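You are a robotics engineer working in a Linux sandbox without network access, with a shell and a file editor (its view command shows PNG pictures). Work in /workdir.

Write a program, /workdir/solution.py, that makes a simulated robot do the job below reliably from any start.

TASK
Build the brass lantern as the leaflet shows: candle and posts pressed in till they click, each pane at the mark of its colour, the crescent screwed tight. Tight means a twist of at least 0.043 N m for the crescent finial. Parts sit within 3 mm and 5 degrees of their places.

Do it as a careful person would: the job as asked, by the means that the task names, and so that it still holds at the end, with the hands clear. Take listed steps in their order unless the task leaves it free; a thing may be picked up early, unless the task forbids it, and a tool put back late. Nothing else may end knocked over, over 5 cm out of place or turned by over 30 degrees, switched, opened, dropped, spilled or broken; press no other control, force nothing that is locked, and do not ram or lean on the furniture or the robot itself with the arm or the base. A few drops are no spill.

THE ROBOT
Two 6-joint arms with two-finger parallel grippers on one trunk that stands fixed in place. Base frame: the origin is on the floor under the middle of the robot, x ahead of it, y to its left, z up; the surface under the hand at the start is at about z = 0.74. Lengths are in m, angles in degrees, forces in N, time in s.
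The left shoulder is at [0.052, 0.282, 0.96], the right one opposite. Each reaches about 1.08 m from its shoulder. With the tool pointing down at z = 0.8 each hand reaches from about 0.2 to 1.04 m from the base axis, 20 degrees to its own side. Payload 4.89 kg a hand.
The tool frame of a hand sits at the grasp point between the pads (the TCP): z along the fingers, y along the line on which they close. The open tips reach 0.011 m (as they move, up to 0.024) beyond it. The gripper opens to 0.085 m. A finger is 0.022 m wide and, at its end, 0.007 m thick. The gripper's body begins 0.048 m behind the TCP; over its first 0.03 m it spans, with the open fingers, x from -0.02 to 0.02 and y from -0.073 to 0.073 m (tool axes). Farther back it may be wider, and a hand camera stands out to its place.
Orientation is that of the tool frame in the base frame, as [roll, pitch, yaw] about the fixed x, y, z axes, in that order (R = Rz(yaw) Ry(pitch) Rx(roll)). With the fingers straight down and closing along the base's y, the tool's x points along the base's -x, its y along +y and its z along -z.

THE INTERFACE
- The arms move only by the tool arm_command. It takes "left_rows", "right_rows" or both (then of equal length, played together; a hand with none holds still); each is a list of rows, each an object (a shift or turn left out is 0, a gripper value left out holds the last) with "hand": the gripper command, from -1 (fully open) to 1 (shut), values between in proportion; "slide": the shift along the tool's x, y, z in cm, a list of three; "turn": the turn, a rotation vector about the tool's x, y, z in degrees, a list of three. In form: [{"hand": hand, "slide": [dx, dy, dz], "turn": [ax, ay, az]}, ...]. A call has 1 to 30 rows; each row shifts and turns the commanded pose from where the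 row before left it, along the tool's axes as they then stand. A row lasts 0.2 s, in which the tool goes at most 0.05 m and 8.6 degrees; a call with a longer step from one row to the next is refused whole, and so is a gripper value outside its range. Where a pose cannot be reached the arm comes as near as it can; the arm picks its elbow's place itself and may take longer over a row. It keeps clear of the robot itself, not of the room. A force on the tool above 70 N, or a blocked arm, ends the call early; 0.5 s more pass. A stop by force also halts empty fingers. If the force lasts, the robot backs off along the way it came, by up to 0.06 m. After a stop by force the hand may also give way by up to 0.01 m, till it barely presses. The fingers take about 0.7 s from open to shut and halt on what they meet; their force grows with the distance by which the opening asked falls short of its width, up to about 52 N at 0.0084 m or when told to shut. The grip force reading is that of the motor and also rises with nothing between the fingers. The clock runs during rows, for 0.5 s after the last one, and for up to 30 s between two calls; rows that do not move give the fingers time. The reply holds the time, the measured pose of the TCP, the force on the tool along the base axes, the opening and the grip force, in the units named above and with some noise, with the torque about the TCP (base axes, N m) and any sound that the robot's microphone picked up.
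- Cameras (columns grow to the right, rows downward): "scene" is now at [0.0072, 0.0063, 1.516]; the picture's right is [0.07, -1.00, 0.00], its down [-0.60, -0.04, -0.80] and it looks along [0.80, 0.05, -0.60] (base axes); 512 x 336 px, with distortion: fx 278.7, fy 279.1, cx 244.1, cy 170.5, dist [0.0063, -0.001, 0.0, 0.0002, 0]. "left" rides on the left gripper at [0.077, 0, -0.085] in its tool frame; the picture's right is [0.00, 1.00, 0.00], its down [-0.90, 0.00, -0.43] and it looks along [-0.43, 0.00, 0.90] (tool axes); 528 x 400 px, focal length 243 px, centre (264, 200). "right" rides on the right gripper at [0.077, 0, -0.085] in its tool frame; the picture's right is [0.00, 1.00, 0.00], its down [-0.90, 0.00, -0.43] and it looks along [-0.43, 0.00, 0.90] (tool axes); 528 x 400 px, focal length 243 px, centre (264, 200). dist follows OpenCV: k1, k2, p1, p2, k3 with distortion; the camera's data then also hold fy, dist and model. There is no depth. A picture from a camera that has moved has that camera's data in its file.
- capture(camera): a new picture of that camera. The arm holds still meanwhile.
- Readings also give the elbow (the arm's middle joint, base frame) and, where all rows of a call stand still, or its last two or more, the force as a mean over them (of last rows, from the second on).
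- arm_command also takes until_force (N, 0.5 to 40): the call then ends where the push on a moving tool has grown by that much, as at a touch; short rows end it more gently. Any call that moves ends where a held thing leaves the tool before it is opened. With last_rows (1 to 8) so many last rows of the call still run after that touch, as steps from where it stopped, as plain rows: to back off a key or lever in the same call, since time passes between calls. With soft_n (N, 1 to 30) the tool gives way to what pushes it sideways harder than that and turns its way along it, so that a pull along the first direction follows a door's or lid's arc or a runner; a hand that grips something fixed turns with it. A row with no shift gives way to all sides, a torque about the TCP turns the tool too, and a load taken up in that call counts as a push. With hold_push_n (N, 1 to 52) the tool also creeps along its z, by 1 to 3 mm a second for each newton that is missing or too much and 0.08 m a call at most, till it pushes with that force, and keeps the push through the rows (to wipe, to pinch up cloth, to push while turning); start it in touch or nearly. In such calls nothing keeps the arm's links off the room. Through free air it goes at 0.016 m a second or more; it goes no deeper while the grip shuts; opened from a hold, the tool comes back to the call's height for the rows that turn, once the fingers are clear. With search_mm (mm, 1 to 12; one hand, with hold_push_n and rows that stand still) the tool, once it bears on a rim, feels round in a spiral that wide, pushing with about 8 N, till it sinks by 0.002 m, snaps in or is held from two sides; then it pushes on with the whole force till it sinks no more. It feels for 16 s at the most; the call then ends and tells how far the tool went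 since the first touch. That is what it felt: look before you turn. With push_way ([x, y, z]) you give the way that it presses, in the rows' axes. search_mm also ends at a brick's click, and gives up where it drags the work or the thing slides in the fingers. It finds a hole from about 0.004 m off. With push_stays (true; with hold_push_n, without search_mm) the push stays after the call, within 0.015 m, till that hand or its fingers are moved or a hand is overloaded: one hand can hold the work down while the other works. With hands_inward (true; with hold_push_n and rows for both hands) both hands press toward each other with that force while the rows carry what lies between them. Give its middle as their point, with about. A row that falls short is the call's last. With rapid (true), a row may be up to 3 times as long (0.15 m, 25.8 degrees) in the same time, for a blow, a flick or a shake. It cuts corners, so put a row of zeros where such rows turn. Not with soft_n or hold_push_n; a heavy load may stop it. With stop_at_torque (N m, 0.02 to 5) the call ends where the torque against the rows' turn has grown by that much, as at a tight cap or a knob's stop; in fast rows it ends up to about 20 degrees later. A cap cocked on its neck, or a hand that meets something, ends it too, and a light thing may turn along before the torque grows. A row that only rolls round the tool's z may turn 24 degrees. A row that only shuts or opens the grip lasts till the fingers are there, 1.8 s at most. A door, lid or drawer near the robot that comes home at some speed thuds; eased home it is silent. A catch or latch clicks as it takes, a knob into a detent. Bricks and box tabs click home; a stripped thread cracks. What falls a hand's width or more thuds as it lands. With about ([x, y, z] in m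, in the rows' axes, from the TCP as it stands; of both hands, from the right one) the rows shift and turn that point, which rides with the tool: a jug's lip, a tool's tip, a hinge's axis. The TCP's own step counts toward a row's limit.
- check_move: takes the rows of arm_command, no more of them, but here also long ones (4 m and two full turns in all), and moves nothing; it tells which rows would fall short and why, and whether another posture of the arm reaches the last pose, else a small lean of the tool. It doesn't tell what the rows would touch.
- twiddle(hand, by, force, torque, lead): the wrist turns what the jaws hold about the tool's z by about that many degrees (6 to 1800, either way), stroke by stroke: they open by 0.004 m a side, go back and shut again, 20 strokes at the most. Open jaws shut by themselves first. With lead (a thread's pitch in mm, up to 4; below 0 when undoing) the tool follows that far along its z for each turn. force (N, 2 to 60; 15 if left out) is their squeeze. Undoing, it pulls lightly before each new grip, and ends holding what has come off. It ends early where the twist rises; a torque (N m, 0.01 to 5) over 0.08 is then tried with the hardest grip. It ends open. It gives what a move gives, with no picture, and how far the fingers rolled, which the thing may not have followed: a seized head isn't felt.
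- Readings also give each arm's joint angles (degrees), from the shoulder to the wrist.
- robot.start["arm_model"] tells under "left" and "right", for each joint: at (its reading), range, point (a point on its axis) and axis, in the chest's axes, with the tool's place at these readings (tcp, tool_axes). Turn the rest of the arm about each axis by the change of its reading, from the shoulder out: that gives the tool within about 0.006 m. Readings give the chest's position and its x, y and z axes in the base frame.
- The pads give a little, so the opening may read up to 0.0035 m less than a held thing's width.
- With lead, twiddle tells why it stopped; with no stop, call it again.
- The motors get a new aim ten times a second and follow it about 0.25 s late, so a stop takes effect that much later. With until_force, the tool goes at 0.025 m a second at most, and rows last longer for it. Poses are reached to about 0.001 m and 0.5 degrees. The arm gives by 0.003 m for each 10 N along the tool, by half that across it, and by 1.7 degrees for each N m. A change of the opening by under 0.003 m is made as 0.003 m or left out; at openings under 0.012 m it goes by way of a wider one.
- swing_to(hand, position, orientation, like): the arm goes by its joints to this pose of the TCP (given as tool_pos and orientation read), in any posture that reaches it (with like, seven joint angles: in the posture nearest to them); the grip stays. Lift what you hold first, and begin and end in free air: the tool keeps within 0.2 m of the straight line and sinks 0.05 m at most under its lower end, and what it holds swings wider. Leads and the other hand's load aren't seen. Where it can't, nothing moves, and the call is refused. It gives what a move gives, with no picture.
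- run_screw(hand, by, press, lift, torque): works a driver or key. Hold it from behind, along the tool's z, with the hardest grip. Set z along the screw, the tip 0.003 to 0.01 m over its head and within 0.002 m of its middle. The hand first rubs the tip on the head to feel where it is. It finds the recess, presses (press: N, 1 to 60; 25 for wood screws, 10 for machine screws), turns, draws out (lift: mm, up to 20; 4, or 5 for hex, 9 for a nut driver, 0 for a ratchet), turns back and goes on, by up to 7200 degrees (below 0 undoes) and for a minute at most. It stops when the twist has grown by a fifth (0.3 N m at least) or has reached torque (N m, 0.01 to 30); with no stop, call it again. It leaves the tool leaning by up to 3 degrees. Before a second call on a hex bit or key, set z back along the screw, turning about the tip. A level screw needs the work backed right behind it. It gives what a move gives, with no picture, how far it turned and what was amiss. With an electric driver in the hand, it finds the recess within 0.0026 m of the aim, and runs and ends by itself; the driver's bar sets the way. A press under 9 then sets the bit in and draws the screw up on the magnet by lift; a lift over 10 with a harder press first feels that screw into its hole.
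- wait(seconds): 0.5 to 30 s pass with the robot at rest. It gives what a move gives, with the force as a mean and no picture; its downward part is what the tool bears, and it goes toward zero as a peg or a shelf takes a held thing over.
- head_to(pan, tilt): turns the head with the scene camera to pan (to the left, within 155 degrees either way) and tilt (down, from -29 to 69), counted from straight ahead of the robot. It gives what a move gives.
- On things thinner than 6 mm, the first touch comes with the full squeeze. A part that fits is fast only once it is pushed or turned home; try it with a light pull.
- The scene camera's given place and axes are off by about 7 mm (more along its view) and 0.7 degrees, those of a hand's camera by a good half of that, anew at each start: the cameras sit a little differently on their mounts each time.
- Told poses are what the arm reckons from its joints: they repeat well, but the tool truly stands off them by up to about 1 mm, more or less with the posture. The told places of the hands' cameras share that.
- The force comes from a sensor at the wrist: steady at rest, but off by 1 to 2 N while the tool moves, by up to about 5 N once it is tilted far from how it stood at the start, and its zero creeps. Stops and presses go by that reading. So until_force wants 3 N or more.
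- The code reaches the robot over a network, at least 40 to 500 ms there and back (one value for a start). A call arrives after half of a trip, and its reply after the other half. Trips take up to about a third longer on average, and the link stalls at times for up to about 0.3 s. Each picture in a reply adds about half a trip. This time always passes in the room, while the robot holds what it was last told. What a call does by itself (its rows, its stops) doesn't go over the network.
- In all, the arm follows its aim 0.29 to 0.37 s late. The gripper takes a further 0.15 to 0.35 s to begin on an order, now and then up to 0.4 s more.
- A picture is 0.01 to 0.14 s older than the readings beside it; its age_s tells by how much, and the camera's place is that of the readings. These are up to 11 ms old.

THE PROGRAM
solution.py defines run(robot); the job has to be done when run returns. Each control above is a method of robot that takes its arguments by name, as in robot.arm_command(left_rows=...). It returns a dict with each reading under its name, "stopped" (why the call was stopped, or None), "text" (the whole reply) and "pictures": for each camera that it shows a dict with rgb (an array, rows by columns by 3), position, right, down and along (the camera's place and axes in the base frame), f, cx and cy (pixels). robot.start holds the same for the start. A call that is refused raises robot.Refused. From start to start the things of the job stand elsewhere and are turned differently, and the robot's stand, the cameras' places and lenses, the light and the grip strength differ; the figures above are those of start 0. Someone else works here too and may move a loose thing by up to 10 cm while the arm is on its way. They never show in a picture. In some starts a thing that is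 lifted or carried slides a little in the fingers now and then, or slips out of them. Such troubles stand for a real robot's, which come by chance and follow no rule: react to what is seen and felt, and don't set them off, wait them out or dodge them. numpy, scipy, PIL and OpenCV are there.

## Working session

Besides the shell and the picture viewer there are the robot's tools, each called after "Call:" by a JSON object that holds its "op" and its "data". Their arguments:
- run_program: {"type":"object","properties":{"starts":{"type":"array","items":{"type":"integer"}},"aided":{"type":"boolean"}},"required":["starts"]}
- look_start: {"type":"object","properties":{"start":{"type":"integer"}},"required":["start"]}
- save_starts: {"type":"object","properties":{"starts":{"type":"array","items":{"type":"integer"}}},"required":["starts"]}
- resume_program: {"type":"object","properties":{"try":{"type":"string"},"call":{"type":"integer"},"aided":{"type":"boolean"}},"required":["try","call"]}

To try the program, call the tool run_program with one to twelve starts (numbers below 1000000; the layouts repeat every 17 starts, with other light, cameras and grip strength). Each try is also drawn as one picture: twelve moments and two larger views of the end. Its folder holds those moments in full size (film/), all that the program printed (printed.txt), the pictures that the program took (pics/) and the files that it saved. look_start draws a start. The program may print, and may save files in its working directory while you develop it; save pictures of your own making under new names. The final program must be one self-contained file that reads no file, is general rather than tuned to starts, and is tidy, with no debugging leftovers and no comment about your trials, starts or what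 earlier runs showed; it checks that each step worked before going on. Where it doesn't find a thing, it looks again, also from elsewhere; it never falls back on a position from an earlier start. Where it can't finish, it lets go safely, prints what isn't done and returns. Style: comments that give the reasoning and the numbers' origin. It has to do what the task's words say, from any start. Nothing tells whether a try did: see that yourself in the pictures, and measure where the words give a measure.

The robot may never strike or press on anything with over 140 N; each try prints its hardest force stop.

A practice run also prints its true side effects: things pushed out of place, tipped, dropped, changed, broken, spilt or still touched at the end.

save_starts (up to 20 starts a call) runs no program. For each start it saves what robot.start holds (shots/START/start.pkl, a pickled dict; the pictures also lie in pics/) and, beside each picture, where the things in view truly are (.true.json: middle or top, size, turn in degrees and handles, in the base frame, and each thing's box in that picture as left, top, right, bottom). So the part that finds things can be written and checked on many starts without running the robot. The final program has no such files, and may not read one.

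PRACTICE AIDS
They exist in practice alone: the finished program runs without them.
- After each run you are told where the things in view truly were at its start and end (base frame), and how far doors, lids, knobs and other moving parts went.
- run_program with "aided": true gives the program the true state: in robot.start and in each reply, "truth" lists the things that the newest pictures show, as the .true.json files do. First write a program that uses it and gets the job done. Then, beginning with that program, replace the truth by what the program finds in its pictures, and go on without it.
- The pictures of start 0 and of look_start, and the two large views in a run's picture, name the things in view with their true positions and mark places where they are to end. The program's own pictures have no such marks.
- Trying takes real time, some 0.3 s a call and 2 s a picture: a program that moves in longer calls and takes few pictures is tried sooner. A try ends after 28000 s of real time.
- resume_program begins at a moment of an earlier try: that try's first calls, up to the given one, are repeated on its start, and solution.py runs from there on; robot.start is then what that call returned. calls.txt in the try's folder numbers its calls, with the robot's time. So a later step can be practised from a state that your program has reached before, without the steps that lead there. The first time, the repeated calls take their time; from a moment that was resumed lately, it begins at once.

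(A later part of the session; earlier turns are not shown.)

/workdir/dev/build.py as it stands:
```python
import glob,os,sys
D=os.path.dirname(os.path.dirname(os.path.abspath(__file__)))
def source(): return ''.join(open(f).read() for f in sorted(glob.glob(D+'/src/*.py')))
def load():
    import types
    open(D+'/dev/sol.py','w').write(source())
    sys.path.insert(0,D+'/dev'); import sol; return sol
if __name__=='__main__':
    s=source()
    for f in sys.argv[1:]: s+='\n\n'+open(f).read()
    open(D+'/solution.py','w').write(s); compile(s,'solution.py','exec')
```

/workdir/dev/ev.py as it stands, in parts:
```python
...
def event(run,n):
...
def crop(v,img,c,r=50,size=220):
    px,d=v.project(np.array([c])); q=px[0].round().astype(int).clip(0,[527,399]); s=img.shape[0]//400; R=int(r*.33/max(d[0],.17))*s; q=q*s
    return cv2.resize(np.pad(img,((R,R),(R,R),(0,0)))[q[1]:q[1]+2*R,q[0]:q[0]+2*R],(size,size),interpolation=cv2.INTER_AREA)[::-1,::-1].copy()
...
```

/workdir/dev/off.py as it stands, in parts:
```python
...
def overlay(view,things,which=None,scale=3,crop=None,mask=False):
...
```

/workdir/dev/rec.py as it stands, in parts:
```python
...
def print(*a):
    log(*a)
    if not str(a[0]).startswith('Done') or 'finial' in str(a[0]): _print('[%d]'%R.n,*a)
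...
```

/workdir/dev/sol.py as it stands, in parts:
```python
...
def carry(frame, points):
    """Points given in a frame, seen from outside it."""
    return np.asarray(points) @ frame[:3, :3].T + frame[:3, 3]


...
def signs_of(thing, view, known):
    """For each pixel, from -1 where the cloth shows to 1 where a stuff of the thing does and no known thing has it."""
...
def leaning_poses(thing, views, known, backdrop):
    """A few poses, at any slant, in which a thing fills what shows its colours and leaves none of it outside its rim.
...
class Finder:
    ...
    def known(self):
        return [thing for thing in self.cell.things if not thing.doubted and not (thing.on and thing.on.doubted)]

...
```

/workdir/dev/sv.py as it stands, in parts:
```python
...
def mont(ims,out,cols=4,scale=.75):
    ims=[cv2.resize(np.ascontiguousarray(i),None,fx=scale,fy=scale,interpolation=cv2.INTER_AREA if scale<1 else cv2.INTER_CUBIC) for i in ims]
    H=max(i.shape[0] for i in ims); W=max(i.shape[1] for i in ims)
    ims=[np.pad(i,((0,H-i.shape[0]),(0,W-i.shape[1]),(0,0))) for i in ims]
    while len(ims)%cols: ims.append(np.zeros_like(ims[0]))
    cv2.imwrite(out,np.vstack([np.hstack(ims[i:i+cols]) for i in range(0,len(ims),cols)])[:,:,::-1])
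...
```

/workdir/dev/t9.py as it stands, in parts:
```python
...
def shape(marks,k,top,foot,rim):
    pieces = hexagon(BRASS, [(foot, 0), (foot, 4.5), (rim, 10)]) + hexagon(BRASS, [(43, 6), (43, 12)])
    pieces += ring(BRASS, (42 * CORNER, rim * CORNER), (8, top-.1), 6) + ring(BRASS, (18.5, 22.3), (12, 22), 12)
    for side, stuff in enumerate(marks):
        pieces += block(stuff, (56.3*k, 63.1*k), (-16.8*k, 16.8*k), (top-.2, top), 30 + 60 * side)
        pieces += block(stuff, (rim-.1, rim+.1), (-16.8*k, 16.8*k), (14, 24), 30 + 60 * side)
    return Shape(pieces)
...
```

View /workdir/view/a.png

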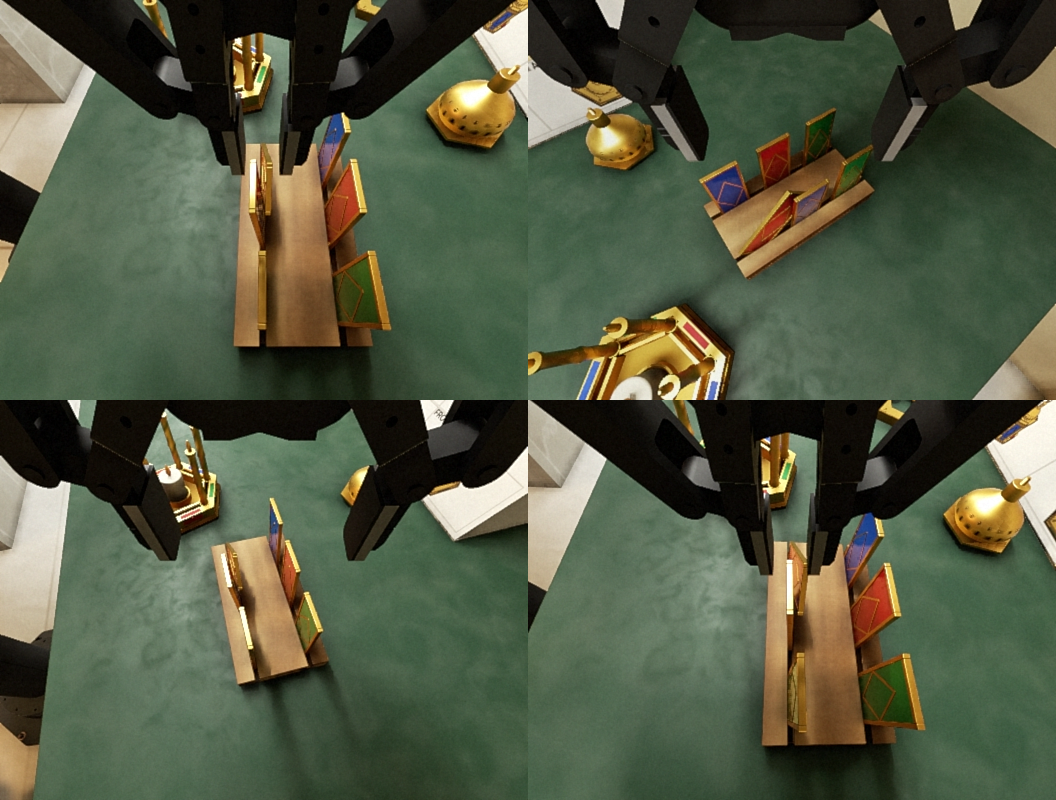

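```bash
cd /workdir && cat src/c_vision.py
```

```text
# ---------------------------------------------------------------------------------------------
# Seeing: colours, outlines, and fitting the solids to them
# ---------------------------------------------------------------------------------------------

FOCAL, CENTRE = 243.0, np.array([264.0, 200.0])  # the hand cameras, from the task
MOUNT = shift(0.077, 0, -0.085) @ turn("y", -25.5) @ turn("z", 90)  # camera axes: right, down, along


def ramp(value, none, full):
    return np.clip((value - none) / (full - none), 0, 1)


def hues(rgb):
    """Log ratios red to green and blue to green, which shade hardly changes. The 8 calms dark pixels."""
    logs = np.log(np.float32(rgb) + 8)
    return logs[..., 0] - logs[..., 1], logs[..., 2] - logs[..., 1]


class Eye:
    """What is particular to one hand camera: how it sits on the tool and its colour cast."""

    def __init__(self, rgb):
        self.mount = MOUNT
        u, v = hues(rgb)
        cloth = (u + v < -0.25) & (u < -0.05) & (v < 0) & (rgb[..., 1] > 40)
        self.cloth_hue = (np.median(u[cloth]), np.median(v[cloth])) if cloth.mean() > 0.05 else (-0.22, -0.21)

    def true_hues(self, rgb):
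        """Hues counted from the cloth's, which takes the colour cast out: grey then lies at (0.22, 0.2),
        wood near (0.5, -0.2), brass from (0.3, -0.2) to (0.7, -2)."""
        u, v = hues(rgb)
        return u - self.cloth_hue[0], v - self.cloth_hue[1]

    def likeness(self, rgb):
        """For each stuff and pixel, 0 to 1."""
        (u, v), light = self.true_hues(rgb), np.float32(rgb.max(-1))
        warm, lit = u - v, ramp(light, 25, 45)
        cloth = (ramp(abs(warm), 0.3, 0.15) * ramp(u + v, 0.36, 0.24) * ramp(u + v, -0.9, -0.6)
                 * ramp(light, 10, 22) * ramp(light, 215, 190))
        red = ramp(u + 0.4 * v, 0.5, 0.75) * lit
        green = ramp(u + v, -0.35, -0.6) * ramp(u, 0.15, -0.05) * lit
        blue = ramp(v, 0.3, 0.48) * lit
        yellow = ramp(warm, 0.25, 0.55) * ramp(u, -0.05, 0.15) * (1 - 0.8 * red)
        woody = ramp(u + 0.4 * v, 0.26, 0.36) * ramp(v, -1.2, -0.8)
        brass = np.maximum(yellow * (1 - 0.7 * woody), 0.8 * ramp(light, 220, 245) * (1 - woody))  # it may glare white
        white = ramp(u, 0.1, 0.18) * ramp(warm, 0.8, 0.55) * ramp(light, 45, 80) * (1 - blue)
        colour = np.max([red, green, blue], 0)
        return np.stack([cloth, brass, yellow * woody, white, red, green, blue, colour]).astype(np.float32)


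def sample(image, pixels):
    """The image at fractional pixels (an array ... x 2 with two leading axes); 0 outside."""
    return cv2.remap(image, np.ascontiguousarray(pixels, np.float32), None, cv2.INTER_LINEAR)


def viewpoint(point, heading, tilt, distance):
    """The tool pose whose camera looks at a point; the tool is tilted from straight down toward the heading."""
    return (shift(*point) @ turn("z", heading) @ turn("y", -tilt) @ DOWN
            @ shift(*-carry(MOUNT, [0, 0, distance])))


class Sight:
    """What a camera would see from a tool pose, given the robot's bulk."""

    SIZE = np.array([528, 400])

    def __init__(self, eye, tool, balls):
        self.eye, self.tool, self.balls = eye, tool, balls
        self.robot_depth = self._robot_depth()

    @property
    def camera(self):
        return self.tool @ self.eye.mount

    def _robot_depth(self):
        depth = np.full(self.SIZE[::-1], np.inf, np.float32)
        centres = carry(inverse(self.camera), self.balls[:, :3])
        for k in np.argsort(-centres[:, 2]):
            centre, radius = centres[k], self.balls[k, 3] + 1.5 * MM
            if centre[2] > 1.3 * radius:
                scale = FOCAL / centre[2]
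                stretch = np.linalg.norm(centre) / centre[2]
                oval = (tuple(centre[:2] * scale + CENTRE), (2 * radius * scale * stretch, 2 * radius * scale),
                        np.degrees(np.arctan2(centre[1], centre[0])))
                cv2.ellipse(depth, oval, float(centre[2] - radius), -1)
        return depth

    def project(self, points, camera=None):
        """Pixels and depths of points in the base frame."""
        local = carry(inverse(self.camera if camera is None else camera), points)
        return local[..., :2] / np.maximum(local[..., 2:], 1e-3) * FOCAL + CENTRE, local[..., 2]

    def shows(self, pixels, depth, border=4):
        """Whether points lie in the picture and in front of the robot."""
        index = np.clip(pixels, 0, self.SIZE - 1).astype(int)
        inside = np.all((pixels > border) & (pixels < self.SIZE - 1 - border), -1) & (depth > 0.05)
        return inside & (self.robot_depth[index[..., 1], index[..., 0]] > depth)

    def uncovered(self, things):
        """A mask of the pixels that none of the things takes up."""
        mask = np.ones(self.SIZE[::-1], np.uint8)
        for thing in things:
            for corners in thing.shape.pieces:
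                pixels, depth = self.project(carry(thing.frame, corners))
                if depth.min() > 0.03:
                    cv2.fillConvexPoly(mask, cv2.convexHull(pixels.round().astype(np.int32)), 0)
        return mask

    def cast(self, things, pixels, camera=None):
        """Depth, stuff and index of the first of the things at each pixel."""
        camera = self.camera if camera is None else camera
        rays = np.c_[(pixels - CENTRE) / FOCAL, np.ones(len(pixels))]
        depth, stuff, owner = np.full(len(rays), np.inf), np.full(len(rays), CLOTH), np.full(len(rays), -1)
        for index, thing in enumerate(things):
            local = inverse(thing.frame) @ camera
            hit, hit_stuff = thing.shape.cast(local[:3, 3], rays @ local[:3, :3].T)
            first = hit < depth
            depth[first], stuff[first], owner[first] = hit[first], hit_stuff[first], index
        return depth, stuff, owner


class View(Sight):
    """A sight with its picture."""

    def __init__(self, eye, tool, balls, rgb):
        super().__init__(eye, tool, balls)
        self.rgb = cv2.GaussianBlur(np.uint8(rgb), (0, 0), 0.6)

    def rgb_at(self, points, things=()):
        """The colours at those points that the robot and the things don't hide."""
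        pixels, depth = self.project(points)
        seen = self.shows(pixels, depth) & (self.cast(things, pixels)[0] > depth - 6 * MM) & (depth < 0.55)
        index = pixels[seen].round().astype(int)
        return self.rgb[index[:, 1], index[:, 0]]

    def belies(self, thing):
        """Whether bare cloth shows where the thing should be."""
        cloth = self.eye.likeness(self.rgb_at(carry(thing.frame, thing.shape.core)))[CLOTH]
        return len(cloth) > 0.5 * len(thing.shape.core) and cloth.mean() > 0.45


class Outline:
    """Points on a thing's edges at which this view should show a change of stuff."""

    def __init__(self, view, camera, thing, things):
        shape, local = thing.shape, inverse(thing.frame) @ camera
        start, end, one, other = shape.edges.transpose(1, 0, 2)
        facing = [((local[:3, 3] - start) * normal).sum(1) > 0 for normal in (one, other)]
        rim = facing[0] != facing[1]
        start, end, outward, stuff = start[rim], end[rim], (one + other)[rim], shape.stuffs[shape.edge_piece[rim]]

        def project(points):
            return view.project(points, local)

        # One point to every 3 pixels; the golden ratio spreads the remainders over short edges.
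        lengths = np.minimum(np.linalg.norm(project(end)[0] - project(start)[0], axis=1), 300)
        counts = (lengths / 3 + np.arange(len(lengths)) * 0.618 % 1).astype(int)
        edge = np.repeat(np.arange(len(counts)), counts)
        share = (np.arange(len(edge)) - (np.cumsum(counts) - counts)[edge] + 0.5) / counts[edge]
        points = start[edge] + share[:, None] * (end - start)[edge]
        pixels, depth = project(points)
        run = project(points + 0.01 * (end - start)[edge])[0] - pixels
        normals = run[:, ::-1] * [1, -1] / (np.linalg.norm(run, axis=1, keepdims=True) + 1e-12)
        normals *= np.sign(((project(points + 1e-4 * outward[edge])[0] - pixels) * normals).sum(1))[:, None]
        keep = view.shows(pixels + 2 * normals, depth) & view.shows(pixels - 2 * normals, depth)
        points, pixels, depth, normals, stuff = (each[keep] for each in (points, pixels, depth, normals, stuff[edge]))
        probes = np.vstack([pixels + offset * normals for offset in (-1.2, 0.3, 1.8)])
        hit, hit_stuff, owner = (a.reshape(3, -1) for a in view.cast(things, probes, camera))
        keep = ((owner[0] == things.index(thing)) & (hit_stuff[0] == stuff) & (hit[1] > depth - 3 * MM)
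                & (hit_stuff[1] != stuff) & (hit_stuff[2] != stuff) & (hit[2] > depth - 12 * MM))
        self.thing, self.points, self.pixels, self.normals = thing, points[keep], pixels[keep], normals[keep]
        self.inside, self.outside = stuff[keep], hit_stuff[2][keep]

    def slopes(self, camera, pivot):
        """Where the points show now, and how they move along their normals with a step of the pivot or the camera."""
        world = carry(self.thing.frame, self.points)
        local = carry(inverse(camera), world)
        slope = FOCAL / local[:, 2:] * np.c_[self.normals, -(self.normals * local[:, :2]).sum(1) / local[:, 2]]
        own = slope @ camera[:3, :3].T @ pivot[:3, :3]
        return (local[:, :2] / local[:, 2:] * FOCAL + CENTRE, np.c_[own, np.cross(carry(inverse(pivot), world), own)],
                -np.c_[slope, np.cross(local, slope)])

    def scan(self, view, span):
        """Along each point's normal: offsets (pixels), the colour change there, and how well it suits the edge."""
        offsets = np.arange(-span - 1.5, span + 1.6, 0.5)
        pixels = self.pixels[:, None] + offsets[:, None] * self.normals[:, None]
        rgb, rows = sample(view.rgb, pixels), np.arange(len(pixels))
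        like, light = view.eye.likeness(rgb), rgb.mean(-1)
        tone = rgb - 0.8 * light[..., None]  # shiny brass is full of light and dark bands, so mostly the colour counts
        inside, outside = like[self.inside, rows], like[self.outside, rows]
        outside = np.maximum(outside, 0.6 * (1 - inside))  # the room, the robot or a shadow may lie behind
        inside[(self.outside == WOOD) & (not self.thing.on)] = 1  # brass that lies on wood takes on its hue
        change = np.linalg.norm(tone[:, 5:-1] - tone[:, 1:-5], axis=-1)
        contrast = np.tanh(change / (0.3 * light[:, 3:-3] + 10))
        return offsets[3:-3], change, contrast * (0.15 + 0.85 * inside[:, :-6]) * (0.15 + 0.85 * outside[:, 6:])


def best_slide(scans, normals, span):
    """The shift in the picture that lays the most points on suitable edges."""
    offsets, suit = scans[0][0], np.vstack([scan[2] for scan in scans])
    steps = np.arange(-int(span), int(span) + 1)
    slides = np.array([(a, b) for a in steps for b in steps if np.hypot(a, b) <= span])
    index = ((slides @ normals.T - offsets[0]) * 2).round().astype(int).clip(0, len(offsets) - 1)
    score = suit[np.arange(len(normals)), index].sum(1)
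    return slides[np.argmax(score * (1 - 0.2 * (slides ** 2).sum(1) / span ** 2))]


def pick_edges(scan, expected, width):
    """The best edge near the expected offset for each point, to a fraction of a pixel, and its weight."""
    offsets, change, suit = scan
    best = (suit * np.exp(-0.5 * ((offsets - expected[:, None]) / width) ** 2)).argmax(1)
    near = change * (abs(offsets - offsets[best][:, None]) < 1.6)
    peak = np.maximum(near - 0.6 * near.max(1, keepdims=True), 0) + 1e-9 * (near > 0)
    return peak @ offsets / (peak.sum(1) + 1e-12), ramp(suit[np.arange(len(best)), best], 0.12, 0.5)


class Guess:
    """Things that move as one, and by how much they may be off: mm along and degrees about the axes of a pivot."""

    def __init__(self, things, spread, pivot=None):
        self.things, self.frames = things, [thing.frame for thing in things]
        self.pivot = shift(*things[0].middle) if pivot is None else pivot
        self.spread = np.r_[np.array(spread[:3]) * MM, np.radians(spread[3:])] + 1e-6
        self.points = 0  # after a fit: how many outline points should show,
        self.support = 0.0  # and which share of them lies on an edge

    @property
    def merit(self):
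        """For choosing between fits to the same views. A quarter of the points find some edge by chance."""
        return self.points * (self.support - 0.25)

    def place(self, step):
        move = nudged(self.pivot, step) @ inverse(self.pivot)
        for thing, frame in zip(self.things, self.frames):
            thing.frame = move @ frame

    def undo(self):
        self.place(np.zeros(6))


def fit(guesses, views, things, span=8, mount_spread=(0, 0), view_spread=None):
    """Moves the guesses until their outlines lie on the pictures' edges (robust least squares).

    span is how far off they may appear, in pixels. With mount_spread (mm, degrees) the cameras' seats are
    fitted too. view_spread gives for each view by how many mm its told pose may be off."""
    def spread(mm, degrees):
        return np.repeat([mm * MM, np.radians(degrees)], 3) + 1e-6

    eyes = list(dict.fromkeys(view.eye for view in views))
    mounts = [eye.mount for eye in eyes]
    view_spread = [0.5] * len(views) if view_spread is None else view_spread
    spreads = np.array([guess.spread for guess in guesses] + [spread(*mount_spread)] * len(eyes)
                       + [spread(mm, 0.1 * mm) for mm in view_spread])
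    steps = np.zeros_like(spreads)

    def camera(v):
        e = eyes.index(views[v].eye)
        return nudged(views[v].tool @ nudged(mounts[e], steps[len(guesses) + e]), steps[v - len(views)])

    for stage, width in enumerate((3, 2, 1.3, 1)):
        reach = span if stage == 0 else span / 2 if stage == 1 else 0
        matches = []
        for g, guess in enumerate(guesses):
            for v, view in enumerate(views):
                outlines = [Outline(view, camera(v), thing, things) for thing in guess.things]
                outlines = [outline for outline in outlines if len(outline.points)]
                if not outlines:
                    continue
                scans = [outline.scan(view, np.ceil(reach + 2 * width)) for outline in outlines]
                normals = np.vstack([outline.normals for outline in outlines])
                slide = best_slide(scans, normals, reach) if reach and len(normals) > 15 else np.zeros(2)
                for outline, scan in zip(outlines, scans):
                    offset, weight = pick_edges(scan, outline.normals @ slide, width)
                    matches.append((g, v, outline, outline.pixels + offset[:, None] * outline.normals, weight))
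        for softness in (4 * width, width, 0.6 * width, 0.6 * width):
            hessian = np.diag(spreads.ravel() ** -2.0)
            gradient = steps.ravel() * spreads.ravel() ** -2.0
            tally = np.zeros((len(guesses), 2))
            for g, v, outline, found, weight in matches:
                pixels, by_thing, by_camera = outline.slopes(camera(v), nudged(guesses[g].pivot, steps[g]))
                miss = ((pixels - found) * outline.normals).sum(1)
                jacobian = np.c_[by_thing, by_camera, by_camera]
                blocks = [g, len(guesses) + eyes.index(views[v].eye), len(steps) - len(views) + v]
                columns = (6 * np.array(blocks)[:, None] + np.arange(6)).ravel()
                trust = weight / (1 + (miss / softness) ** 2)  # one point counts as good to about a pixel
                hessian[np.ix_(columns, columns)] += jacobian.T @ (jacobian * trust[:, None])
                gradient[columns] += jacobian.T @ (miss * trust)
                tally[g] += len(miss), weight @ ramp(abs(miss), 1.8, 0.8)
            steps -= np.linalg.solve(hessian, gradient).reshape(-1, 6)
            for guess, step in zip(guesses, steps):
                guess.place(step)
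    for guess, (points, agreeing) in zip(guesses, tally):
        guess.points, guess.support = int(points), agreeing / max(points, 1)
    if mount_spread[0]:
        for e, eye in enumerate(eyes):
            eye.mount = nudged(mounts[e], steps[len(guesses) + e])


def evidence(sight, thing, things):
    """What a picture from here would tell of a thing's pose: its share of a fit's normal equations."""
    slopes = Outline(sight, sight.camera, thing, things).slopes(sight.camera, thing.frame)[1]
    return slopes.T @ slopes


def vagueness(known, thing):
    """By how many mm a thing's foot stays in doubt, given the sum of the evidence."""
    variance = np.diag(np.linalg.inv(known + np.diag(np.repeat([3 * MM, np.radians(4)], 3) ** -2.0)))
    rim = 0 if thing.period == ROUND else thing.shape.corners[:, 0].max()
    return np.sqrt(variance @ np.array([1, 1, 0.5, 0.03, 0.03, rim]) ** 2) / MM


class TableMap:
    """The views laid over the table at chosen heights. A surface looks alike in all views at its own height,
    and a place is empty if any view sees the cloth through it."""

    CELL, LAYER, PAD = 3 * MM, 8 * MM, 50
    XS, YS = np.arange(0.45, 1.3, CELL), np.arange(-0.78, 0.78, CELL)  # all that the arms can reach

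    def __init__(self, views, known):
        self.views, self.known, self.layers = views, known, {}
        self.free = [view.uncovered(known) for view in views]

    def layer(self, level):
        """Each stuff's mean likeness over the views, 0 to 255; for the cloth the greatest."""
        if level not in self.layers:
            points = np.stack(np.broadcast_arrays(self.XS[:, None], self.YS, TABLE + level * self.LAYER), -1)
            total, count = np.zeros((len(STUFFS), *points.shape[:2]), np.float32), 0
            for view, free in zip(self.views, self.free):
                pixels, depth = view.project(points)
                shown = view.shows(pixels, depth) & (depth < 0.65) & (sample(free, pixels) > 0)
                like = view.eye.likeness(sample(view.rgb, pixels)[shown])
                total[CLOTH, shown] = np.maximum(total[CLOTH, shown], like[CLOTH])
                total[1:, shown] += like[1:]
                count = count + shown
            total[1:] /= np.maximum(count, min(2, len(self.views)))
            self.layers[level] = np.pad(np.uint8(255 * total), ((0, 0), (self.PAD,) * 2, (self.PAD,) * 2))
        return self.layers[level]

    def bare(self):
        """The cells where cloth was seen."""
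        return self.layer(0)[CLOTH, self.PAD:-self.PAD, self.PAD:-self.PAD] > 127

    def distance_to_edge(self):
        """For each cell, how far it lies inside the table's edge."""
        cloth = cv2.morphologyEx(self.bare().astype(np.uint8), cv2.MORPH_OPEN, np.ones((9, 9)))
        top = cv2.fillConvexPoly(np.zeros_like(cloth), cv2.convexHull(cv2.findNonZero(cloth)), 1)
        return cv2.distanceTransform(np.pad(top, 1), cv2.DIST_L2, 5)[1:-1, 1:-1] * self.CELL

    def backdrop(self, things):
        """Points on a fence round all at the back that is neither cloth nor a part: the leaflet and the wall.
        The leaflet is an A3 card that leans back by 15 degrees or more."""
        other = ~self.bare() & (self.distance_to(things) > 0.03) & (self.XS[:, None] > 0.95)
        other = cv2.morphologyEx(other.astype(np.uint8), cv2.MORPH_OPEN, np.ones((15, 15)))
        i, j = np.nonzero(other > cv2.erode(other, np.ones((3, 3))))
        return np.vstack([np.c_[self.XS[i] + 0.27 * up, self.YS[j], np.full(len(i), TABLE + up)]
                          for up in np.arange(0, 0.3, 0.01)])

    @classmethod
    def cells(cls, points):
        """The indices of the cells nearest to some points."""
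        return tuple(((points[..., k] - axis[0]) / cls.CELL).round().astype(int).clip(0, len(axis) - 1)
                     for k, axis in enumerate((cls.XS, cls.YS)))

    @classmethod
    def distance_to(cls, things):
        """For each cell, how far it lies from the nearest of the things, seen from above."""
        free = np.ones((len(cls.XS), len(cls.YS)), np.uint8)
        for thing in things:
            free[cls.cells(carry(thing.frame, thing.shape.skin))] = 0
        return cv2.distanceTransform(free, cv2.DIST_L2, 5) * cls.CELL

    def search(self, layout, period):
        """The best few (score, pose on the table) for a layout, a list of (shape, pose over the table).
        period is the turn after which it looks the same."""
        def mean(stuff, points, yaw):
            """For each place, a stuff's mean likeness at points that lie thus from it."""
            total = np.zeros((len(self.XS), len(self.YS)), np.uint16)
            for i, j, level in (carry(turn("z", yaw), points) / [self.CELL, self.CELL, self.LAYER]).round().astype(int):
                total += self.layer(level)[stuff, i + self.PAD:, j + self.PAD:][:len(self.XS), :len(self.YS)]
            return np.float32(total) / 255 / len(points)

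        faces, margin, core = self._probes(layout)
        yaws = np.arange(0, period, 6 if layout[0][0].radius > 0.04 else 12)
        # Its stuffs should show, cloth round it, and above all no cloth through it.
        scores = np.array([np.prod([mean(stuff, points, yaw) for stuff, points in faces.items()], 0) ** (1 / len(faces))
                           * mean(CLOTH, margin, yaw) * (1 - mean(CLOTH, core, yaw)) ** 6 for yaw in yaws])
        scores[:, self.distance_to(self.known) < 6 * MM] = 0
        peaks = []
        for _ in range(6):
            k, i, j = np.unravel_index(scores.argmax(), scores.shape)
            peaks.append((scores[k, i, j], on_table(self.XS[i], self.YS[j], yaws[k])))
            # The map tells a turn badly, so other turns at the same place stay in the running.
            alike = abs((yaws - yaws[k] + period / 2) % period - period / 2) < 17
            scores[alike, max(i - 8, 0):i + 9, max(j - 8, 0):j + 9] = 0
        return [(score, spot) for score, spot in peaks if score > max(0.1, 0.6 * peaks[0][0])]

    @staticmethod
    def _probes(layout):
        """Points of a layout: of each stuff some that show from above, some on the table round it, some inside."""
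        pick = np.random.default_rng(0)
        skin = np.vstack([carry(frame, shape.skin) for shape, frame in layout])
        points, stuffs = [], []
        for yaw in range(0, 360, 60):
            origin = carry(turn("z", yaw), [0.25, 0, 0.4])
            rays = pick.choice(skin, 300) - origin
            hits = [shape.cast(carry(inverse(frame), origin), rays @ frame[:3, :3]) for shape, frame in layout]
            depth, stuff = np.array(hits).transpose(1, 0, 2)
            first = (depth.argmin(0), np.arange(len(rays)))
            met = np.isfinite(depth[first])
            points.append(origin + rays[met] * depth[first][met, None])
            stuffs.append(stuff[first][met].astype(int))
        points, stuffs = np.vstack(points), np.concatenate(stuffs)
        faces = {stuff: pick.choice(points[stuffs == stuff], 50)
                 for stuff in set(stuffs) if (stuffs == stuff).mean() > 0.02}
        around = pick.uniform(skin.min(0) - 0.015, skin.max(0) + 0.015, (4000, 3)) * [1, 1, 0]
        distance = cKDTree(skin[:, :2]).query(around[:, :2])[0]
        core = np.vstack([carry(frame, shape.core) for shape, frame in layout])
        return faces, around[(distance > 7 * MM) & (distance < 15 * MM)][:50], pick.choice(core, 50)


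def signs_of(thing, view, known):
    """For each pixel, from -1 where the cloth shows to 1 where a stuff of the thing does and no known thing has it."""
    like, around = view.eye.likeness(view.rgb), cv2.medianBlur(view.rgb, 21)
    # On wood, brass shows only by its gleam.
    gleam = ramp(view.rgb[..., 1] / (around[..., 1] + 8.0), 1.05, 1.25) * view.eye.likeness(around)[WOOD]
    like[BRASS], like[WOOD] = np.maximum(like[BRASS], gleam), like[WOOD] * (1 - gleam)
    own = [(like[stuff] - 0.6 * like[WOOD]) * view.uncovered([other for other in known if stuff in other.shape.stuffs])
           for stuff in set(thing.shape.stuffs)]
    return (np.max(own, 0) - like[CLOTH]) * np.isinf(view.robot_depth)


def leaning_poses(thing, views, known, backdrop):
    """A few poses, at any slant, in which a thing fills what shows its colours and leaves none of it outside its rim.
    They are drawn at random round the likeliest points in space, and the best are bred in ever finer steps."""
    signs, dice, shape = [signs_of(thing, view, known) for view in views], np.random.default_rng(0), thing.shape

    def sign_at(points):
        total = np.zeros(points.shape[:2])
        for view, sign in zip(views, signs):
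            pixels, depth = view.project(points)
            total += sample(sign, pixels) * (depth > 0.05) * (depth < 0.55)
        return np.where(points[..., 2] > TABLE - 2 * MM, total, -len(views))

    xs, ys = TableMap.XS[::2], TableMap.YS[::2]
    space = np.stack(np.broadcast_arrays(xs[:, None, None], ys[:, None], TABLE + np.arange(0.003, 0.13, 0.006)), -1)
    space = space.reshape(len(xs), -1, 3)
    back = np.full(len(TableMap.YS), np.inf)  # the leaflet, whose pictures show brass too
    np.minimum.at(back, TableMap.cells(backdrop)[1], backdrop[:, 0])
    in_front = space[..., 0] < back[TableMap.cells(space)[1]]
    seeds = space.reshape(-1, 3)[np.argsort(-sign_at(space) * in_front, None)[:150]]
    # The rim is a rectangle round the thing's two longest sides, 4 mm off.
    size, probes, turns = np.ptp(shape.corners, axis=0), dice.choice(shape.core, 60), Rotation.random(20000, dice)
    rim = dice.uniform(-1, 1, (40, 3)) * (np.arange(3) != size.argmin())
    rim = rim / abs(rim).max(1, keepdims=True) * (size / 2 + 4 * MM)
    places = dice.choice(seeds, len(turns)) - turns.apply(dice.choice(shape.core, len(turns)) - shape.middle)
    for step in (6, 4, 3, 2, 1.5, 1):
        inside, outside = (sign_at(places[:, None] + points @ turns.as_matrix().transpose(0, 2, 1))
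                           for points in (probes - shape.middle, rim))
        best = np.argsort(np.maximum(outside, 0).mean(1) - inside.mean(1))[:200]
        finds = [pose(places[k], turns[k].as_matrix()) @ shift(*-shape.middle) for k in best]
        parents = np.repeat(best, 20)
        places = places[parents] + dice.normal(0, step * MM, (len(parents), 3))
        turns = Rotation.from_rotvec(dice.normal(0, step * MM / shape.radius, (len(parents), 3))) * turns[parents]
    poses = []
    while finds and len(poses) < 4:
        poses.append(finds[0])
        filled = cKDTree(carry(finds[0], shape.core))
        finds = [find for find in finds if filled.query(carry(find, probes))[0].max() > 0.012]
    return poses
```

```bash
cd /workdir && cat src/a_shapes.py; cat dev/x7.py; cat dev/ev.py
```

```text
"""Builds the brass lantern in the leaflet's order: base, candle, posts, panes, crown, dome, crescent.

The parts are known as simple solids. The hand cameras find them on the green table and measure
them again before every grip and every insertion. The base is first set where both hands reach it
from straight above; one hand then works while the other lends its camera from the side.

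Lengths are in m (the solids in mm), angles in degrees, forces in N. A pose is a 4 x 4 matrix.
"""
import heapq
from contextlib import suppress
from functools import lru_cache
from itertools import product

import cv2
import numpy as np
from numpy.linalg import inv as inverse
from scipy.spatial import ConvexHull, cKDTree
from scipy.spatial.distance import cdist
from scipy.spatial.transform import Rotation

MM = 0.001
TABLE = 0.74  # height of the table top, from the task
UP = np.array([0.0, 0.0, 1.0])


class Trouble(Exception):
    """A step did not work out; the text says which and how."""


class Lost(Trouble):
    """A thing is nowhere on the table, so there is no use in trying again."""


class BoxedIn(Trouble):
    """A part has fallen where its fellows in the rack keep the hands from it."""


# ---------------------------------------------------------------------------------------------
# Poses
# ---------------------------------------------------------------------------------------------

def pose(place=(0, 0, 0), axes=np.eye(3)):
    matrix = np.eye(4)
    matrix[:3, :3], matrix[:3, 3] = axes, place
    return matrix


def shift(x=0.0, y=0.0, z=0.0):
    return pose((x, y, z))


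def turn(axis, degrees):
    i, j = {"x": (1, 2), "y": (2, 0), "z": (0, 1)}[axis]
    matrix = np.eye(4)
    matrix[i, i] = matrix[j, j] = np.cos(np.radians(degrees))
    matrix[j, i] = np.sin(np.radians(degrees))
    matrix[i, j] = -matrix[j, i]
    return matrix


def carry(frame, points):
    """Points given in a frame, seen from outside it."""
    return np.asarray(points) @ frame[:3, :3].T + frame[:3, 3]


def nudged(frame, step):
    """The frame shifted by step[:3] and turned by step[3:] (radians), in its own axes."""
    return frame @ pose(step[:3], Rotation.from_rotvec(step[3:]).as_matrix())


def step_between(start, end):
    """The step that nudges start onto end."""
    relative = inverse(start) @ end
    return np.r_[relative[:3, 3], Rotation.from_matrix(relative[:3, :3]).as_rotvec()]


def apart(start, end):
    """Distance and angle between two poses."""
    step = step_between(start, end)
    return np.linalg.norm(step[:3]), np.degrees(np.linalg.norm(step[3:]))


def yaw_of(frame):
    return np.degrees(np.arctan2(frame[1, 0], frame[0, 0]))


def lean_of(frame):
    return np.degrees(np.arccos(np.clip(frame[2, 2], -1, 1)))


def on_table(x, y, yaw):
    return shift(x, y, TABLE) @ turn("z", yaw)


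DOWN = turn("y", 180)  # the tool straight down, its camera on the robot's side


# ---------------------------------------------------------------------------------------------
# The parts as unions of convex pieces. Sizes in mm, measured in close pictures and by the jaws.
# A part's frame sits in the middle of its foot with z up; hexagons have a corner on x.
# ---------------------------------------------------------------------------------------------

STUFFS = ("cloth", "brass", "wood", "white", "red", "green", "blue", "colour")
CLOTH, BRASS, WOOD, WHITE, RED, GREEN, BLUE, COLOUR = range(len(STUFFS))
CORNER = 1 / np.cos(np.radians(30))  # a hexagon's corner radius over its apothem


def block(stuff, xs, ys, zs, yaw=0):
    return [(stuff, carry(turn("z", yaw), [(x, y, z) for x in xs for y in ys for z in zs]))]


def lathe(stuff, profile, sides=16):
    """A convex (radius, height) profile turned about z."""
    angles = np.arange(sides) * 2 * np.pi / sides
    return [(stuff, np.array([(r * np.cos(a), r * np.sin(a), z) for r, z in profile for a in angles]))]


def hexagon(stuff, profile):
    return lathe(stuff, [(apothem * CORNER, z) for apothem, z in profile], 6)


def ring(stuff, radii, zs, sides):
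    angles = np.arange(sides + 1) * 2 * np.pi / sides
    return [(stuff, np.array([(r * np.cos(a), r * np.sin(a), z) for r in radii for z in zs for a in angles[k:k + 2]]))
            for k in range(sides)]


class Shape:
    """Convex pieces, arranged for casting rays, finding outlines and keeping clear."""

    def __init__(self, pieces):
        self.stuffs = np.array([stuff for stuff, _ in pieces])
        planes, edges, self.edge_piece, skin, centres = [], [], [], [], []
        for index, (_, corners) in enumerate(pieces):
            hull = ConvexHull(corners * MM)
            normals = hull.equations[:, :3]
            planes.append(hull.equations[np.unique(hull.equations.round(5), axis=0, return_index=True)[1]])
            for i, triangle in enumerate(hull.simplices):
                skin.append(self._dotted(hull.points[triangle]))
                centres.append(np.broadcast_to(hull.points.mean(0), skin[-1].shape))
                for k, j in enumerate(hull.neighbors[i]):
                    if i < j and normals[i] @ normals[j] < 0.9999:
                        edges.append([*hull.points[np.delete(triangle, k)], normals[i], normals[j]])
                        self.edge_piece.append(index)
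        self.planes = np.vstack(planes)
        self.first_plane = np.cumsum([0] + [len(p) for p in planes[:-1]])
        self.edges, self.edge_piece = np.array(edges), np.array(self.edge_piece)
        self.pieces = [corners * MM for _, corners in pieces]
        self.corners = np.vstack(self.pieces)
        self.middle = (self.corners.min(0) + self.corners.max(0)) / 2
        self.radius = np.linalg.norm(self.corners - self.middle, axis=1).max()
        skin, centres = np.vstack(skin), np.vstack(centres)
        fine, coarse = (np.unique((skin / (mm * MM)).round(), axis=0, return_index=True)[1] for mm in (3, 7))
        self.skin, self.coarse_skin = skin[fine], skin[coarse]
        self.core = 0.6 * skin[coarse] + 0.4 * centres[coarse]  # points well inside

    @staticmethod
    def _dotted(triangle):
        """Points about 3 mm apart on a triangle."""
        n = int(np.linalg.norm(triangle - np.roll(triangle, 1, 0), axis=1).max() / (3 * MM)) + 1
        i, j = np.triu_indices(n + 1)
        return np.c_[i, j - i, n - j] / n @ triangle

    def cast(self, origin, rays):
        """Where each ray first meets the shape (in ray lengths; inf if never), and which stuff."""
        depth, stuff = np.full(len(rays), np.inf), np.full(len(rays), -1)
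        toward = self.middle - origin
        near = toward @ toward - (rays @ toward) ** 2 / (rays ** 2).sum(1) < self.radius ** 2
        if near.any():
            slope = rays[near] @ self.planes[:, :3].T + 1e-12
            cross = -(self.planes[:, :3] @ origin + self.planes[:, 3]) / slope
            enter = np.maximum.reduceat(np.where(slope < 0, cross, -np.inf), self.first_plane, 1)
            leave = np.minimum.reduceat(np.where(slope > 0, cross, np.inf), self.first_plane, 1)
            enter[(enter > leave) | (enter < 0)] = np.inf
            depth[near], stuff[near] = enter.min(1), self.stuffs[enter.argmin(1)]
        return depth, stuff


SOCKET_RADIUS, SLOT_RADIUS = 58 * MM, 50.2 * MM


@lru_cache(None)
def base_shape(marks=(COLOUR,) * 6):
    pieces = hexagon(BRASS, [(68.9, 0), (68.9, 4.5), (65.7, 10)]) + hexagon(BRASS, [(43, 6), (43, 12)])
    pieces += ring(BRASS, (42.5 * CORNER, 65.7 * CORNER), (8, 27.9), 6) + ring(BRASS, (18.7, 22.5), (12, 22), 12)
    for side, stuff in enumerate(marks):
        pieces += block(stuff, (56.9, 63.8), (-17, 17), (27.8, 28), 30 + 60 * side)
        pieces += block(stuff, (65.6, 65.8), (-17, 17), (14, 24), 30 + 60 * side)
    return Shape(pieces)


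@lru_cache(None)
def pane_shape(stuff=COLOUR):
    return Shape(block(BRASS, (-20.4, 20.4), (-2.2, 2.2), (0, 99.5))
                 + block(stuff, (-17.4, 17.4), (-2.25, 2.25), (3, 96.4)))


def crescent_pieces():
    """Between a circle of 16.5 mm round z = 37.5 and one of 12.5 mm round z = 42, which meet in the horns."""
    outer, inner = np.radians(np.linspace(-133, 133, 13)), np.radians(np.linspace(-112, 112, 13))
    rims = np.stack([np.c_[16.5 * np.sin(outer), 37.5 - 16.5 * np.cos(outer)],
                     np.c_[12.5 * np.sin(inner), 42 - 12.5 * np.cos(inner)]], 1)
    return [(BRASS, np.array([(x, y, z) for x, z in rims[k:k + 2].reshape(4, 2) for y in (-2, 2)])) for k in range(12)]


CANDLE = Shape(lathe(WHITE, [(18, 0), (18, 45)], 20) + lathe(BRASS, [(2, 45), (4.5, 51), (0.5, 63)], 8))
POST = Shape(lathe(BRASS, [(4, 0), (4, 14)], 12) + lathe(BRASS, [(5.3, 14), (5.3, 98)], 12)
             + lathe(BRASS, [(6.7, 14), (6.7, 16), (5.3, 19)], 12) + lathe(BRASS, [(5.3, 51), (6.4, 56), (5.3, 61)], 12)
             + lathe(BRASS, [(5.3, 93), (6.8, 96), (6.8, 98.5)], 12)
             + lathe(BRASS, [(2.9, 98), (2.9, 106), (0.7, 113)], 12))
CROWN = Shape(ring(BRASS, (36 * CORNER, 62 * CORNER), (5, 14), 6) + ring(BRASS, (58 * CORNER, 62 * CORNER), (0, 5), 6))
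DOME = Shape(hexagon(BRASS, [(35, 0), (35, 7.5)]) + hexagon(BRASS, [(43, 7.5), (43, 11.5)])
             + lathe(BRASS, [(35, 11.5), (39, 19), (40, 27), (37, 36), (28, 46), (11, 57)], 24)
             + lathe(BRASS, [(10.4, 55), (10.4, 74)]) + lathe(BRASS, [(2.5, 74), (2.5, 83)], 8))
FINIAL = Shape(lathe(BRASS, [(11.75, 0), (11.75, 12.5), (8.5, 16), (3, 18)]) + lathe(BRASS, [(2.8, 17), (2.8, 22)], 8)
               + crescent_pieces())
POST_RACK = Shape(block(WOOD, (-80, 80), (-50, 50), (0, 23.5)))
PANE_RACK = Shape(block(WOOD, (-100, 100), (-55, 55), (0, 26)))
# Where the parts stand in their racks.
POST_HOLES = [shift(x * MM, y * MM, 10 * MM) for y in (-28, 28) for x in (-55, 0, 55)]
PANE_GROOVES = [shift(x * MM, y * MM, 8 * MM) for y in (-32, 32) for x in (-65, 0, 65)]


def resting(shape, tipped):
    """The pose of a shape that lies tipped like this, its middle over the origin."""
    x, y, _ = carry(tipped, shape.middle)
    return shift(-x, -y, -carry(tipped, shape.corners)[:, 2].min()) @ tipped


class Kind:
    """How a sort of thing rests, is gripped and goes in. Lengths in mm.

    period     the turn about z after which it is the same again; ROUND if any turn will do
    rests      the ways in which it can lie on the table
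    top_grip   (point between the pads, level of the fingertips, width there, room for each finger, steepest tilt)
    side_grip  for one that lies: (distances along its axis, the best first; width there)
    depth      how far it sinks into its place
    slack      how far short of that a touch still means that it is in: less than the lowest rim it could stand on
    aside      how far outside that place it is held up to the cameras, so that the cloth shows behind it
    press      for one that clicks: (level of its upper shoulder, opening at which the fingertips bear on that)"""

    def __init__(self, name, shape, period, rests=(np.eye(4),), top_grip=None, side_grip=None,
                 depth=0, slack=0, aside=0, press=None):
        self.name, self.shape, self.period = name, shape, period
        self.rests = [resting(shape, tipped) for tipped in rests]
        self.top_grip, self.side_grip, self.press = top_grip, side_grip, press
        self.depth, self.slack, self.aside = depth * MM, slack * MM, aside * MM


ROUND = 30  # steps in which a free turn is tried
KINDS = {kind.name: kind for kind in [
    Kind("base", base_shape(), 60, top_grip=((0, 0, 26), 13.3, 44.8, 4.8, 33)),  # by the candle's cup
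    Kind("post rack", POST_RACK, 180),
    Kind("pane rack", PANE_RACK, 180),
    Kind("crown", CROWN, 60, top_grip=((0, 49, 10), 2, 26, 8, 36), depth=15, slack=3),
    Kind("dome", DOME, 60, top_grip=((0, 0, 68), 58.5, 20.8, 9, 36), depth=8, slack=4, aside=125),
    Kind("candle", CANDLE, ROUND, rests=(turn("y", 90), np.eye(4)), top_grip=((0, 0, 35), 25, 36, 7, 12),
         side_grip=([11], 36), depth=13, slack=5.5, aside=100, press=(45, 15)),
    Kind("finial", FINIAL, ROUND, rests=(turn("x", -102),), top_grip=((0, 0, 28), 21, 4, 10, 0),
         side_grip=([4], 23.5), depth=11, aside=80),
    Kind("post", POST, ROUND, rests=(turn("y", 90),), top_grip=((0, 0, 96), 70, 13.4, 8, 36),
         side_grip=([35, 56, 78, 18, 95], 12.7), depth=14, slack=7.5, aside=60, press=(98.5, 7)),
    Kind("pane", pane_shape(), 180, rests=(turn("x", 90), turn("y", 90)), top_grip=((0, 0, 90), 72, 4.4, 7, 24),
         side_grip=([35, 48, 15, 62, 78, 92], 40.8), depth=16, slack=9, aside=50)]}


class Thing:
    """A part or rack and where it is believed to be."""

    def __init__(self, kind, frame=np.eye(4), on=None, berths=()):
        self.kind, self.name, self.frame = KINDS[kind], kind, frame
        self.shape, self.period, self.colour = self.kind.shape, self.kind.period, None
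        self.on = on  # the rack or base that it stands in
        self.berths = [(on, berth) for berth in berths]  # where in a rack or the base it can stand
        self.doubted = False  # whether it has to be looked for
        self.home = self.clicked = False  # whether it was felt to go into its place, and heard to click

    @property
    def middle(self):
        return carry(self.frame, self.shape.middle)

    def laid(self, up=UP):
        """The pose in which it would lie or stand on the table, with that side on top which now faces a direction."""
        spins = range(0, 360, 5 if self.period == ROUND else self.period)
        tops = [(self.frame @ turn("z", spin))[:3, :3] @ rest[2, :3] for rest, spin in product(self.kind.rests, spins)]
        top = max(tops + [self.frame[:3, 2]], key=lambda top: top @ up)
        heading = np.degrees(np.arctan2(top[1], top[0]))
        tip = turn("z", heading) @ turn("y", -np.degrees(np.arccos(np.clip(top[2], -1, 1)))) @ turn("z", -heading)
        return shift(*self.middle[:2], TABLE) @ resting(self.shape, tip @ self.frame)
from rp import *
import re
for run in sys.argv[1:]:
    run,_,only=run.partition('@')
    L=open(f'../runs/{run}/log.txt').read().split('\n'); P=load(run)
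    for i,l in enumerate(L):
        m=re.match(r'\[(\d+) .*Trying again: the (\w+) slipped',l)
        if not m or m[2]=='base' or only and m[1] not in only.split(','): continue
        n,name=int(m[1]),m[2]; ch=[]
        for k in L[i+1:]:
            q=re.match(r'\[(\d+) \S+ choose (\w+) (NOT FOUND)? \[([^\]]*)\] axis \[([^\]]*)\].*truth (?:\(array\(\[([^\]]*))?',k)
            if q: ch.append((int(q[1]),bool(q[3]),np.array(q[4].split(),float),np.array(q[5].split(','),float),np.array(q[6].split(','),float) if q[6] else np.zeros(3),prev))
            elif 'search' not in k and 'ODD' not in k: break
            prev='search' in k
        if not ch: continue
        first=next(p for p in P if p['n']>n)
        job=replay(run,first['n']); f,c=job.finder,job.cell; eyes={}
        vs=[view_of(p,eyes) for p in P if n<p['n']<=ch[0][0]]
        for t,s in zip(c.things,first['state']): t.doubted=s[4]
        th=[t for t in c.things if t.doubted and t.name==name]
        if not th: continue
        th=th[0]; foot=th.frame[:3,3]; true=ch[-1][2]+ch[-1][4]; t0=time.time()
        f.search(th,vs,TableMap(vs,f.known()),SURE)
        if not th.on: f.choose(th,[th.frame]+leaning_poses(th,vs,f.known(),c.backdrop),vs,foot)
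        def s(): return ('NF' if th.doubted else '')+'%.0f'%np.linalg.norm(th.middle*1e3-true)+('F' if th.frame[:3,2]@ch[-1][3]<0 and name!='pane' else '')
        a=s(); b='-'; near=[k for k in range(1,len(ch)) if not ch[k][5]]
        if near and not th.doubted:
            k=near[0]; nv=[view_of(p,eyes) for p in P if ch[k-1][0]<p['n']<=ch[k][0]]
            f.choose(th,[th.frame],nv if len(nv)>1 else nv+vs,foot); b=s()
        old=[('NF' if x[1] else '')+'%.0f'%np.linalg.norm(x[2]-true) for x in ch]
        print(f"{run[-3:]}@{n} {name} z{true[2]:.0f} old {' '.join(old[:4])} | new {a} {b} | {time.time()-t0:.0f}s",flush=True)
from rp import *
import re
def event(run,n):
    L=open(f'../runs/{run}/log.txt').read().split('\n'); P=load(run)
    i,m=next((i,m) for i,l in enumerate(L) if (m:=re.match(r'\[%d .*Trying again: the (\w+) slipped'%n,l)))
    name=m[1]; ch=[]
    for k in L[i+1:]:
        q=re.match(r'\[(\d+) \S+ choose (\w+) (NOT FOUND)? \[([^\]]*)\] axis \[([^\]]*)\].*truth (?:\(array\(\[([^\]]*))?',k)
        if q: ch.append((int(q[1]),bool(q[3]),np.array(q[4].split(),float),np.array(q[5].split(','),float),np.array(q[6].split(','),float) if q[6] else np.zeros(3),prev))
        elif 'search' not in k and 'ODD' not in k: break
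        prev='search' in k
    first=next(p for p in P if p['n']>n); job=replay(run,first['n']); f,c=job.finder,job.cell; eyes={}
    vs=[view_of(p,eyes) for p in P if n<p['n']<=ch[0][0]]
    for t,s in zip(c.things,first['state']): t.doubted=s[4]
    th=[t for t in c.things if t.doubted and t.name==name][0]
    near=[k for k in range(1,len(ch)) if not ch[k][5]]
    nv=[view_of(p,eyes) for p in P if ch[near[0]-1][0]<p['n']<=ch[near[0]][0]] if near else []
    return job,th,vs,nv,(ch[-1][2]+ch[-1][4])/1e3,ch
def crop(v,img,c,r=50,size=220):
    px,d=v.project(np.array([c])); q=px[0].round().astype(int).clip(0,[527,399]); s=img.shape[0]//400; R=int(r*.33/max(d[0],.17))*s; q=q*s
    return cv2.resize(np.pad(img,((R,R),(R,R),(0,0)))[q[1]:q[1]+2*R,q[0]:q[0]+2*R],(size,size),interpolation=cv2.INTER_AREA)[::-1,::-1].copy()
HARD=[(162,782),(164,725),(164,780),(167,886),(169,627),(169,696),(167,440),(167,636),(168,614),(163,722)]
if __name__=='__main__':
    ims=[]
    for s,n in HARD:
        job,th,vs,nv,true,ch=event(f'043_start{s}',n); f=job.finder; foot=th.frame[:3,3]
        f.search(th,vs,TableMap(vs,f.known()),SURE); f.choose(th,[th.frame]+leaning_poses(th,vs,f.known(),job.cell.backdrop),vs,foot)
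        for v in (vs[1],vs[-1]): ims.append(crop(v,overlay(v,f.known()+[th],[th],2)[::-1,::-1],true)); cv2.putText(ims[-1],f'{s}@{n}',(3,15),0,.5,(255,255,255),1)
        ims.append(crop(vs[1],classes(vs[1])[::-1,::-1],true))
    mont(ims,'/workdir/view/a.png',6,1)
```

```bash
cd /workdir && python dev/build.py >/dev/null; cat dev/sol.py | head -20; cd dev && export OMP_NUM_THREADS=1 OPENBLAS_NUM_THREADS=1 && cat > y1.py <<'E'
from ev import *
job,th,vs,nv,true,ch=event('046_start171',591); f=job.finder
true=np.array([.762,-.175,.79])
print(th.colour,len(vs))
ps=leaning_poses(th,vs,f.known(),job.cell.backdrop)
for p in ps: print(carry(p,th.shape.middle)*1e3,p[:3,2],p[:3,1])
ims=[]
th.frame=ps[0]
for v in vs:
    ims.append(crop(v,overlay(v,f.known()+[th],[th],2)[::-1,::-1],true,r=80,size=300))
for v in vs:
    s=signs_of(th,v,f.known()); im=np.uint8(np.dstack([127+127*s]*3).clip(0,255))
    ims.append(crop(v,im,true,r=80,size=300))
mont(ims,'/workdir/view/a.png',len(vs),1)
E
python y1.py
```

```text
"""Builds the brass lantern in the leaflet's order: base, candle, posts, panes, crown, dome, crescent.

The parts are known as simple solids. The hand cameras find them on the green table and measure
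them again before every grip and every insertion. The base is first set where both hands reach it
from straight above; one hand then works while the other lends its camera from the side.

Lengths are in m (the solids in mm), angles in degrees, forces in N. A pose is a 4 x 4 matrix.
"""
import heapq
from contextlib import suppress
from functools import lru_cache
from itertools import product

import cv2
import numpy as np
from numpy.linalg import inv as inverse
from scipy.spatial import ConvexHull, cKDTree
from scipy.spatial.distance import cdist
from scipy.spatial.transform import Rotation

4 4
[ 827.79 -147.11  772.32] [-0.46 -0.1   0.88] [-0.83 -0.3  -0.46]
[ 830.06 -153.3   771.07] [ 0.51 -0.15 -0.85] [-0.85 -0.2  -0.48]
[ 834.63 -139.88  769.24] [-0.65  0.08  0.75] [-0.5   0.7  -0.51]
```

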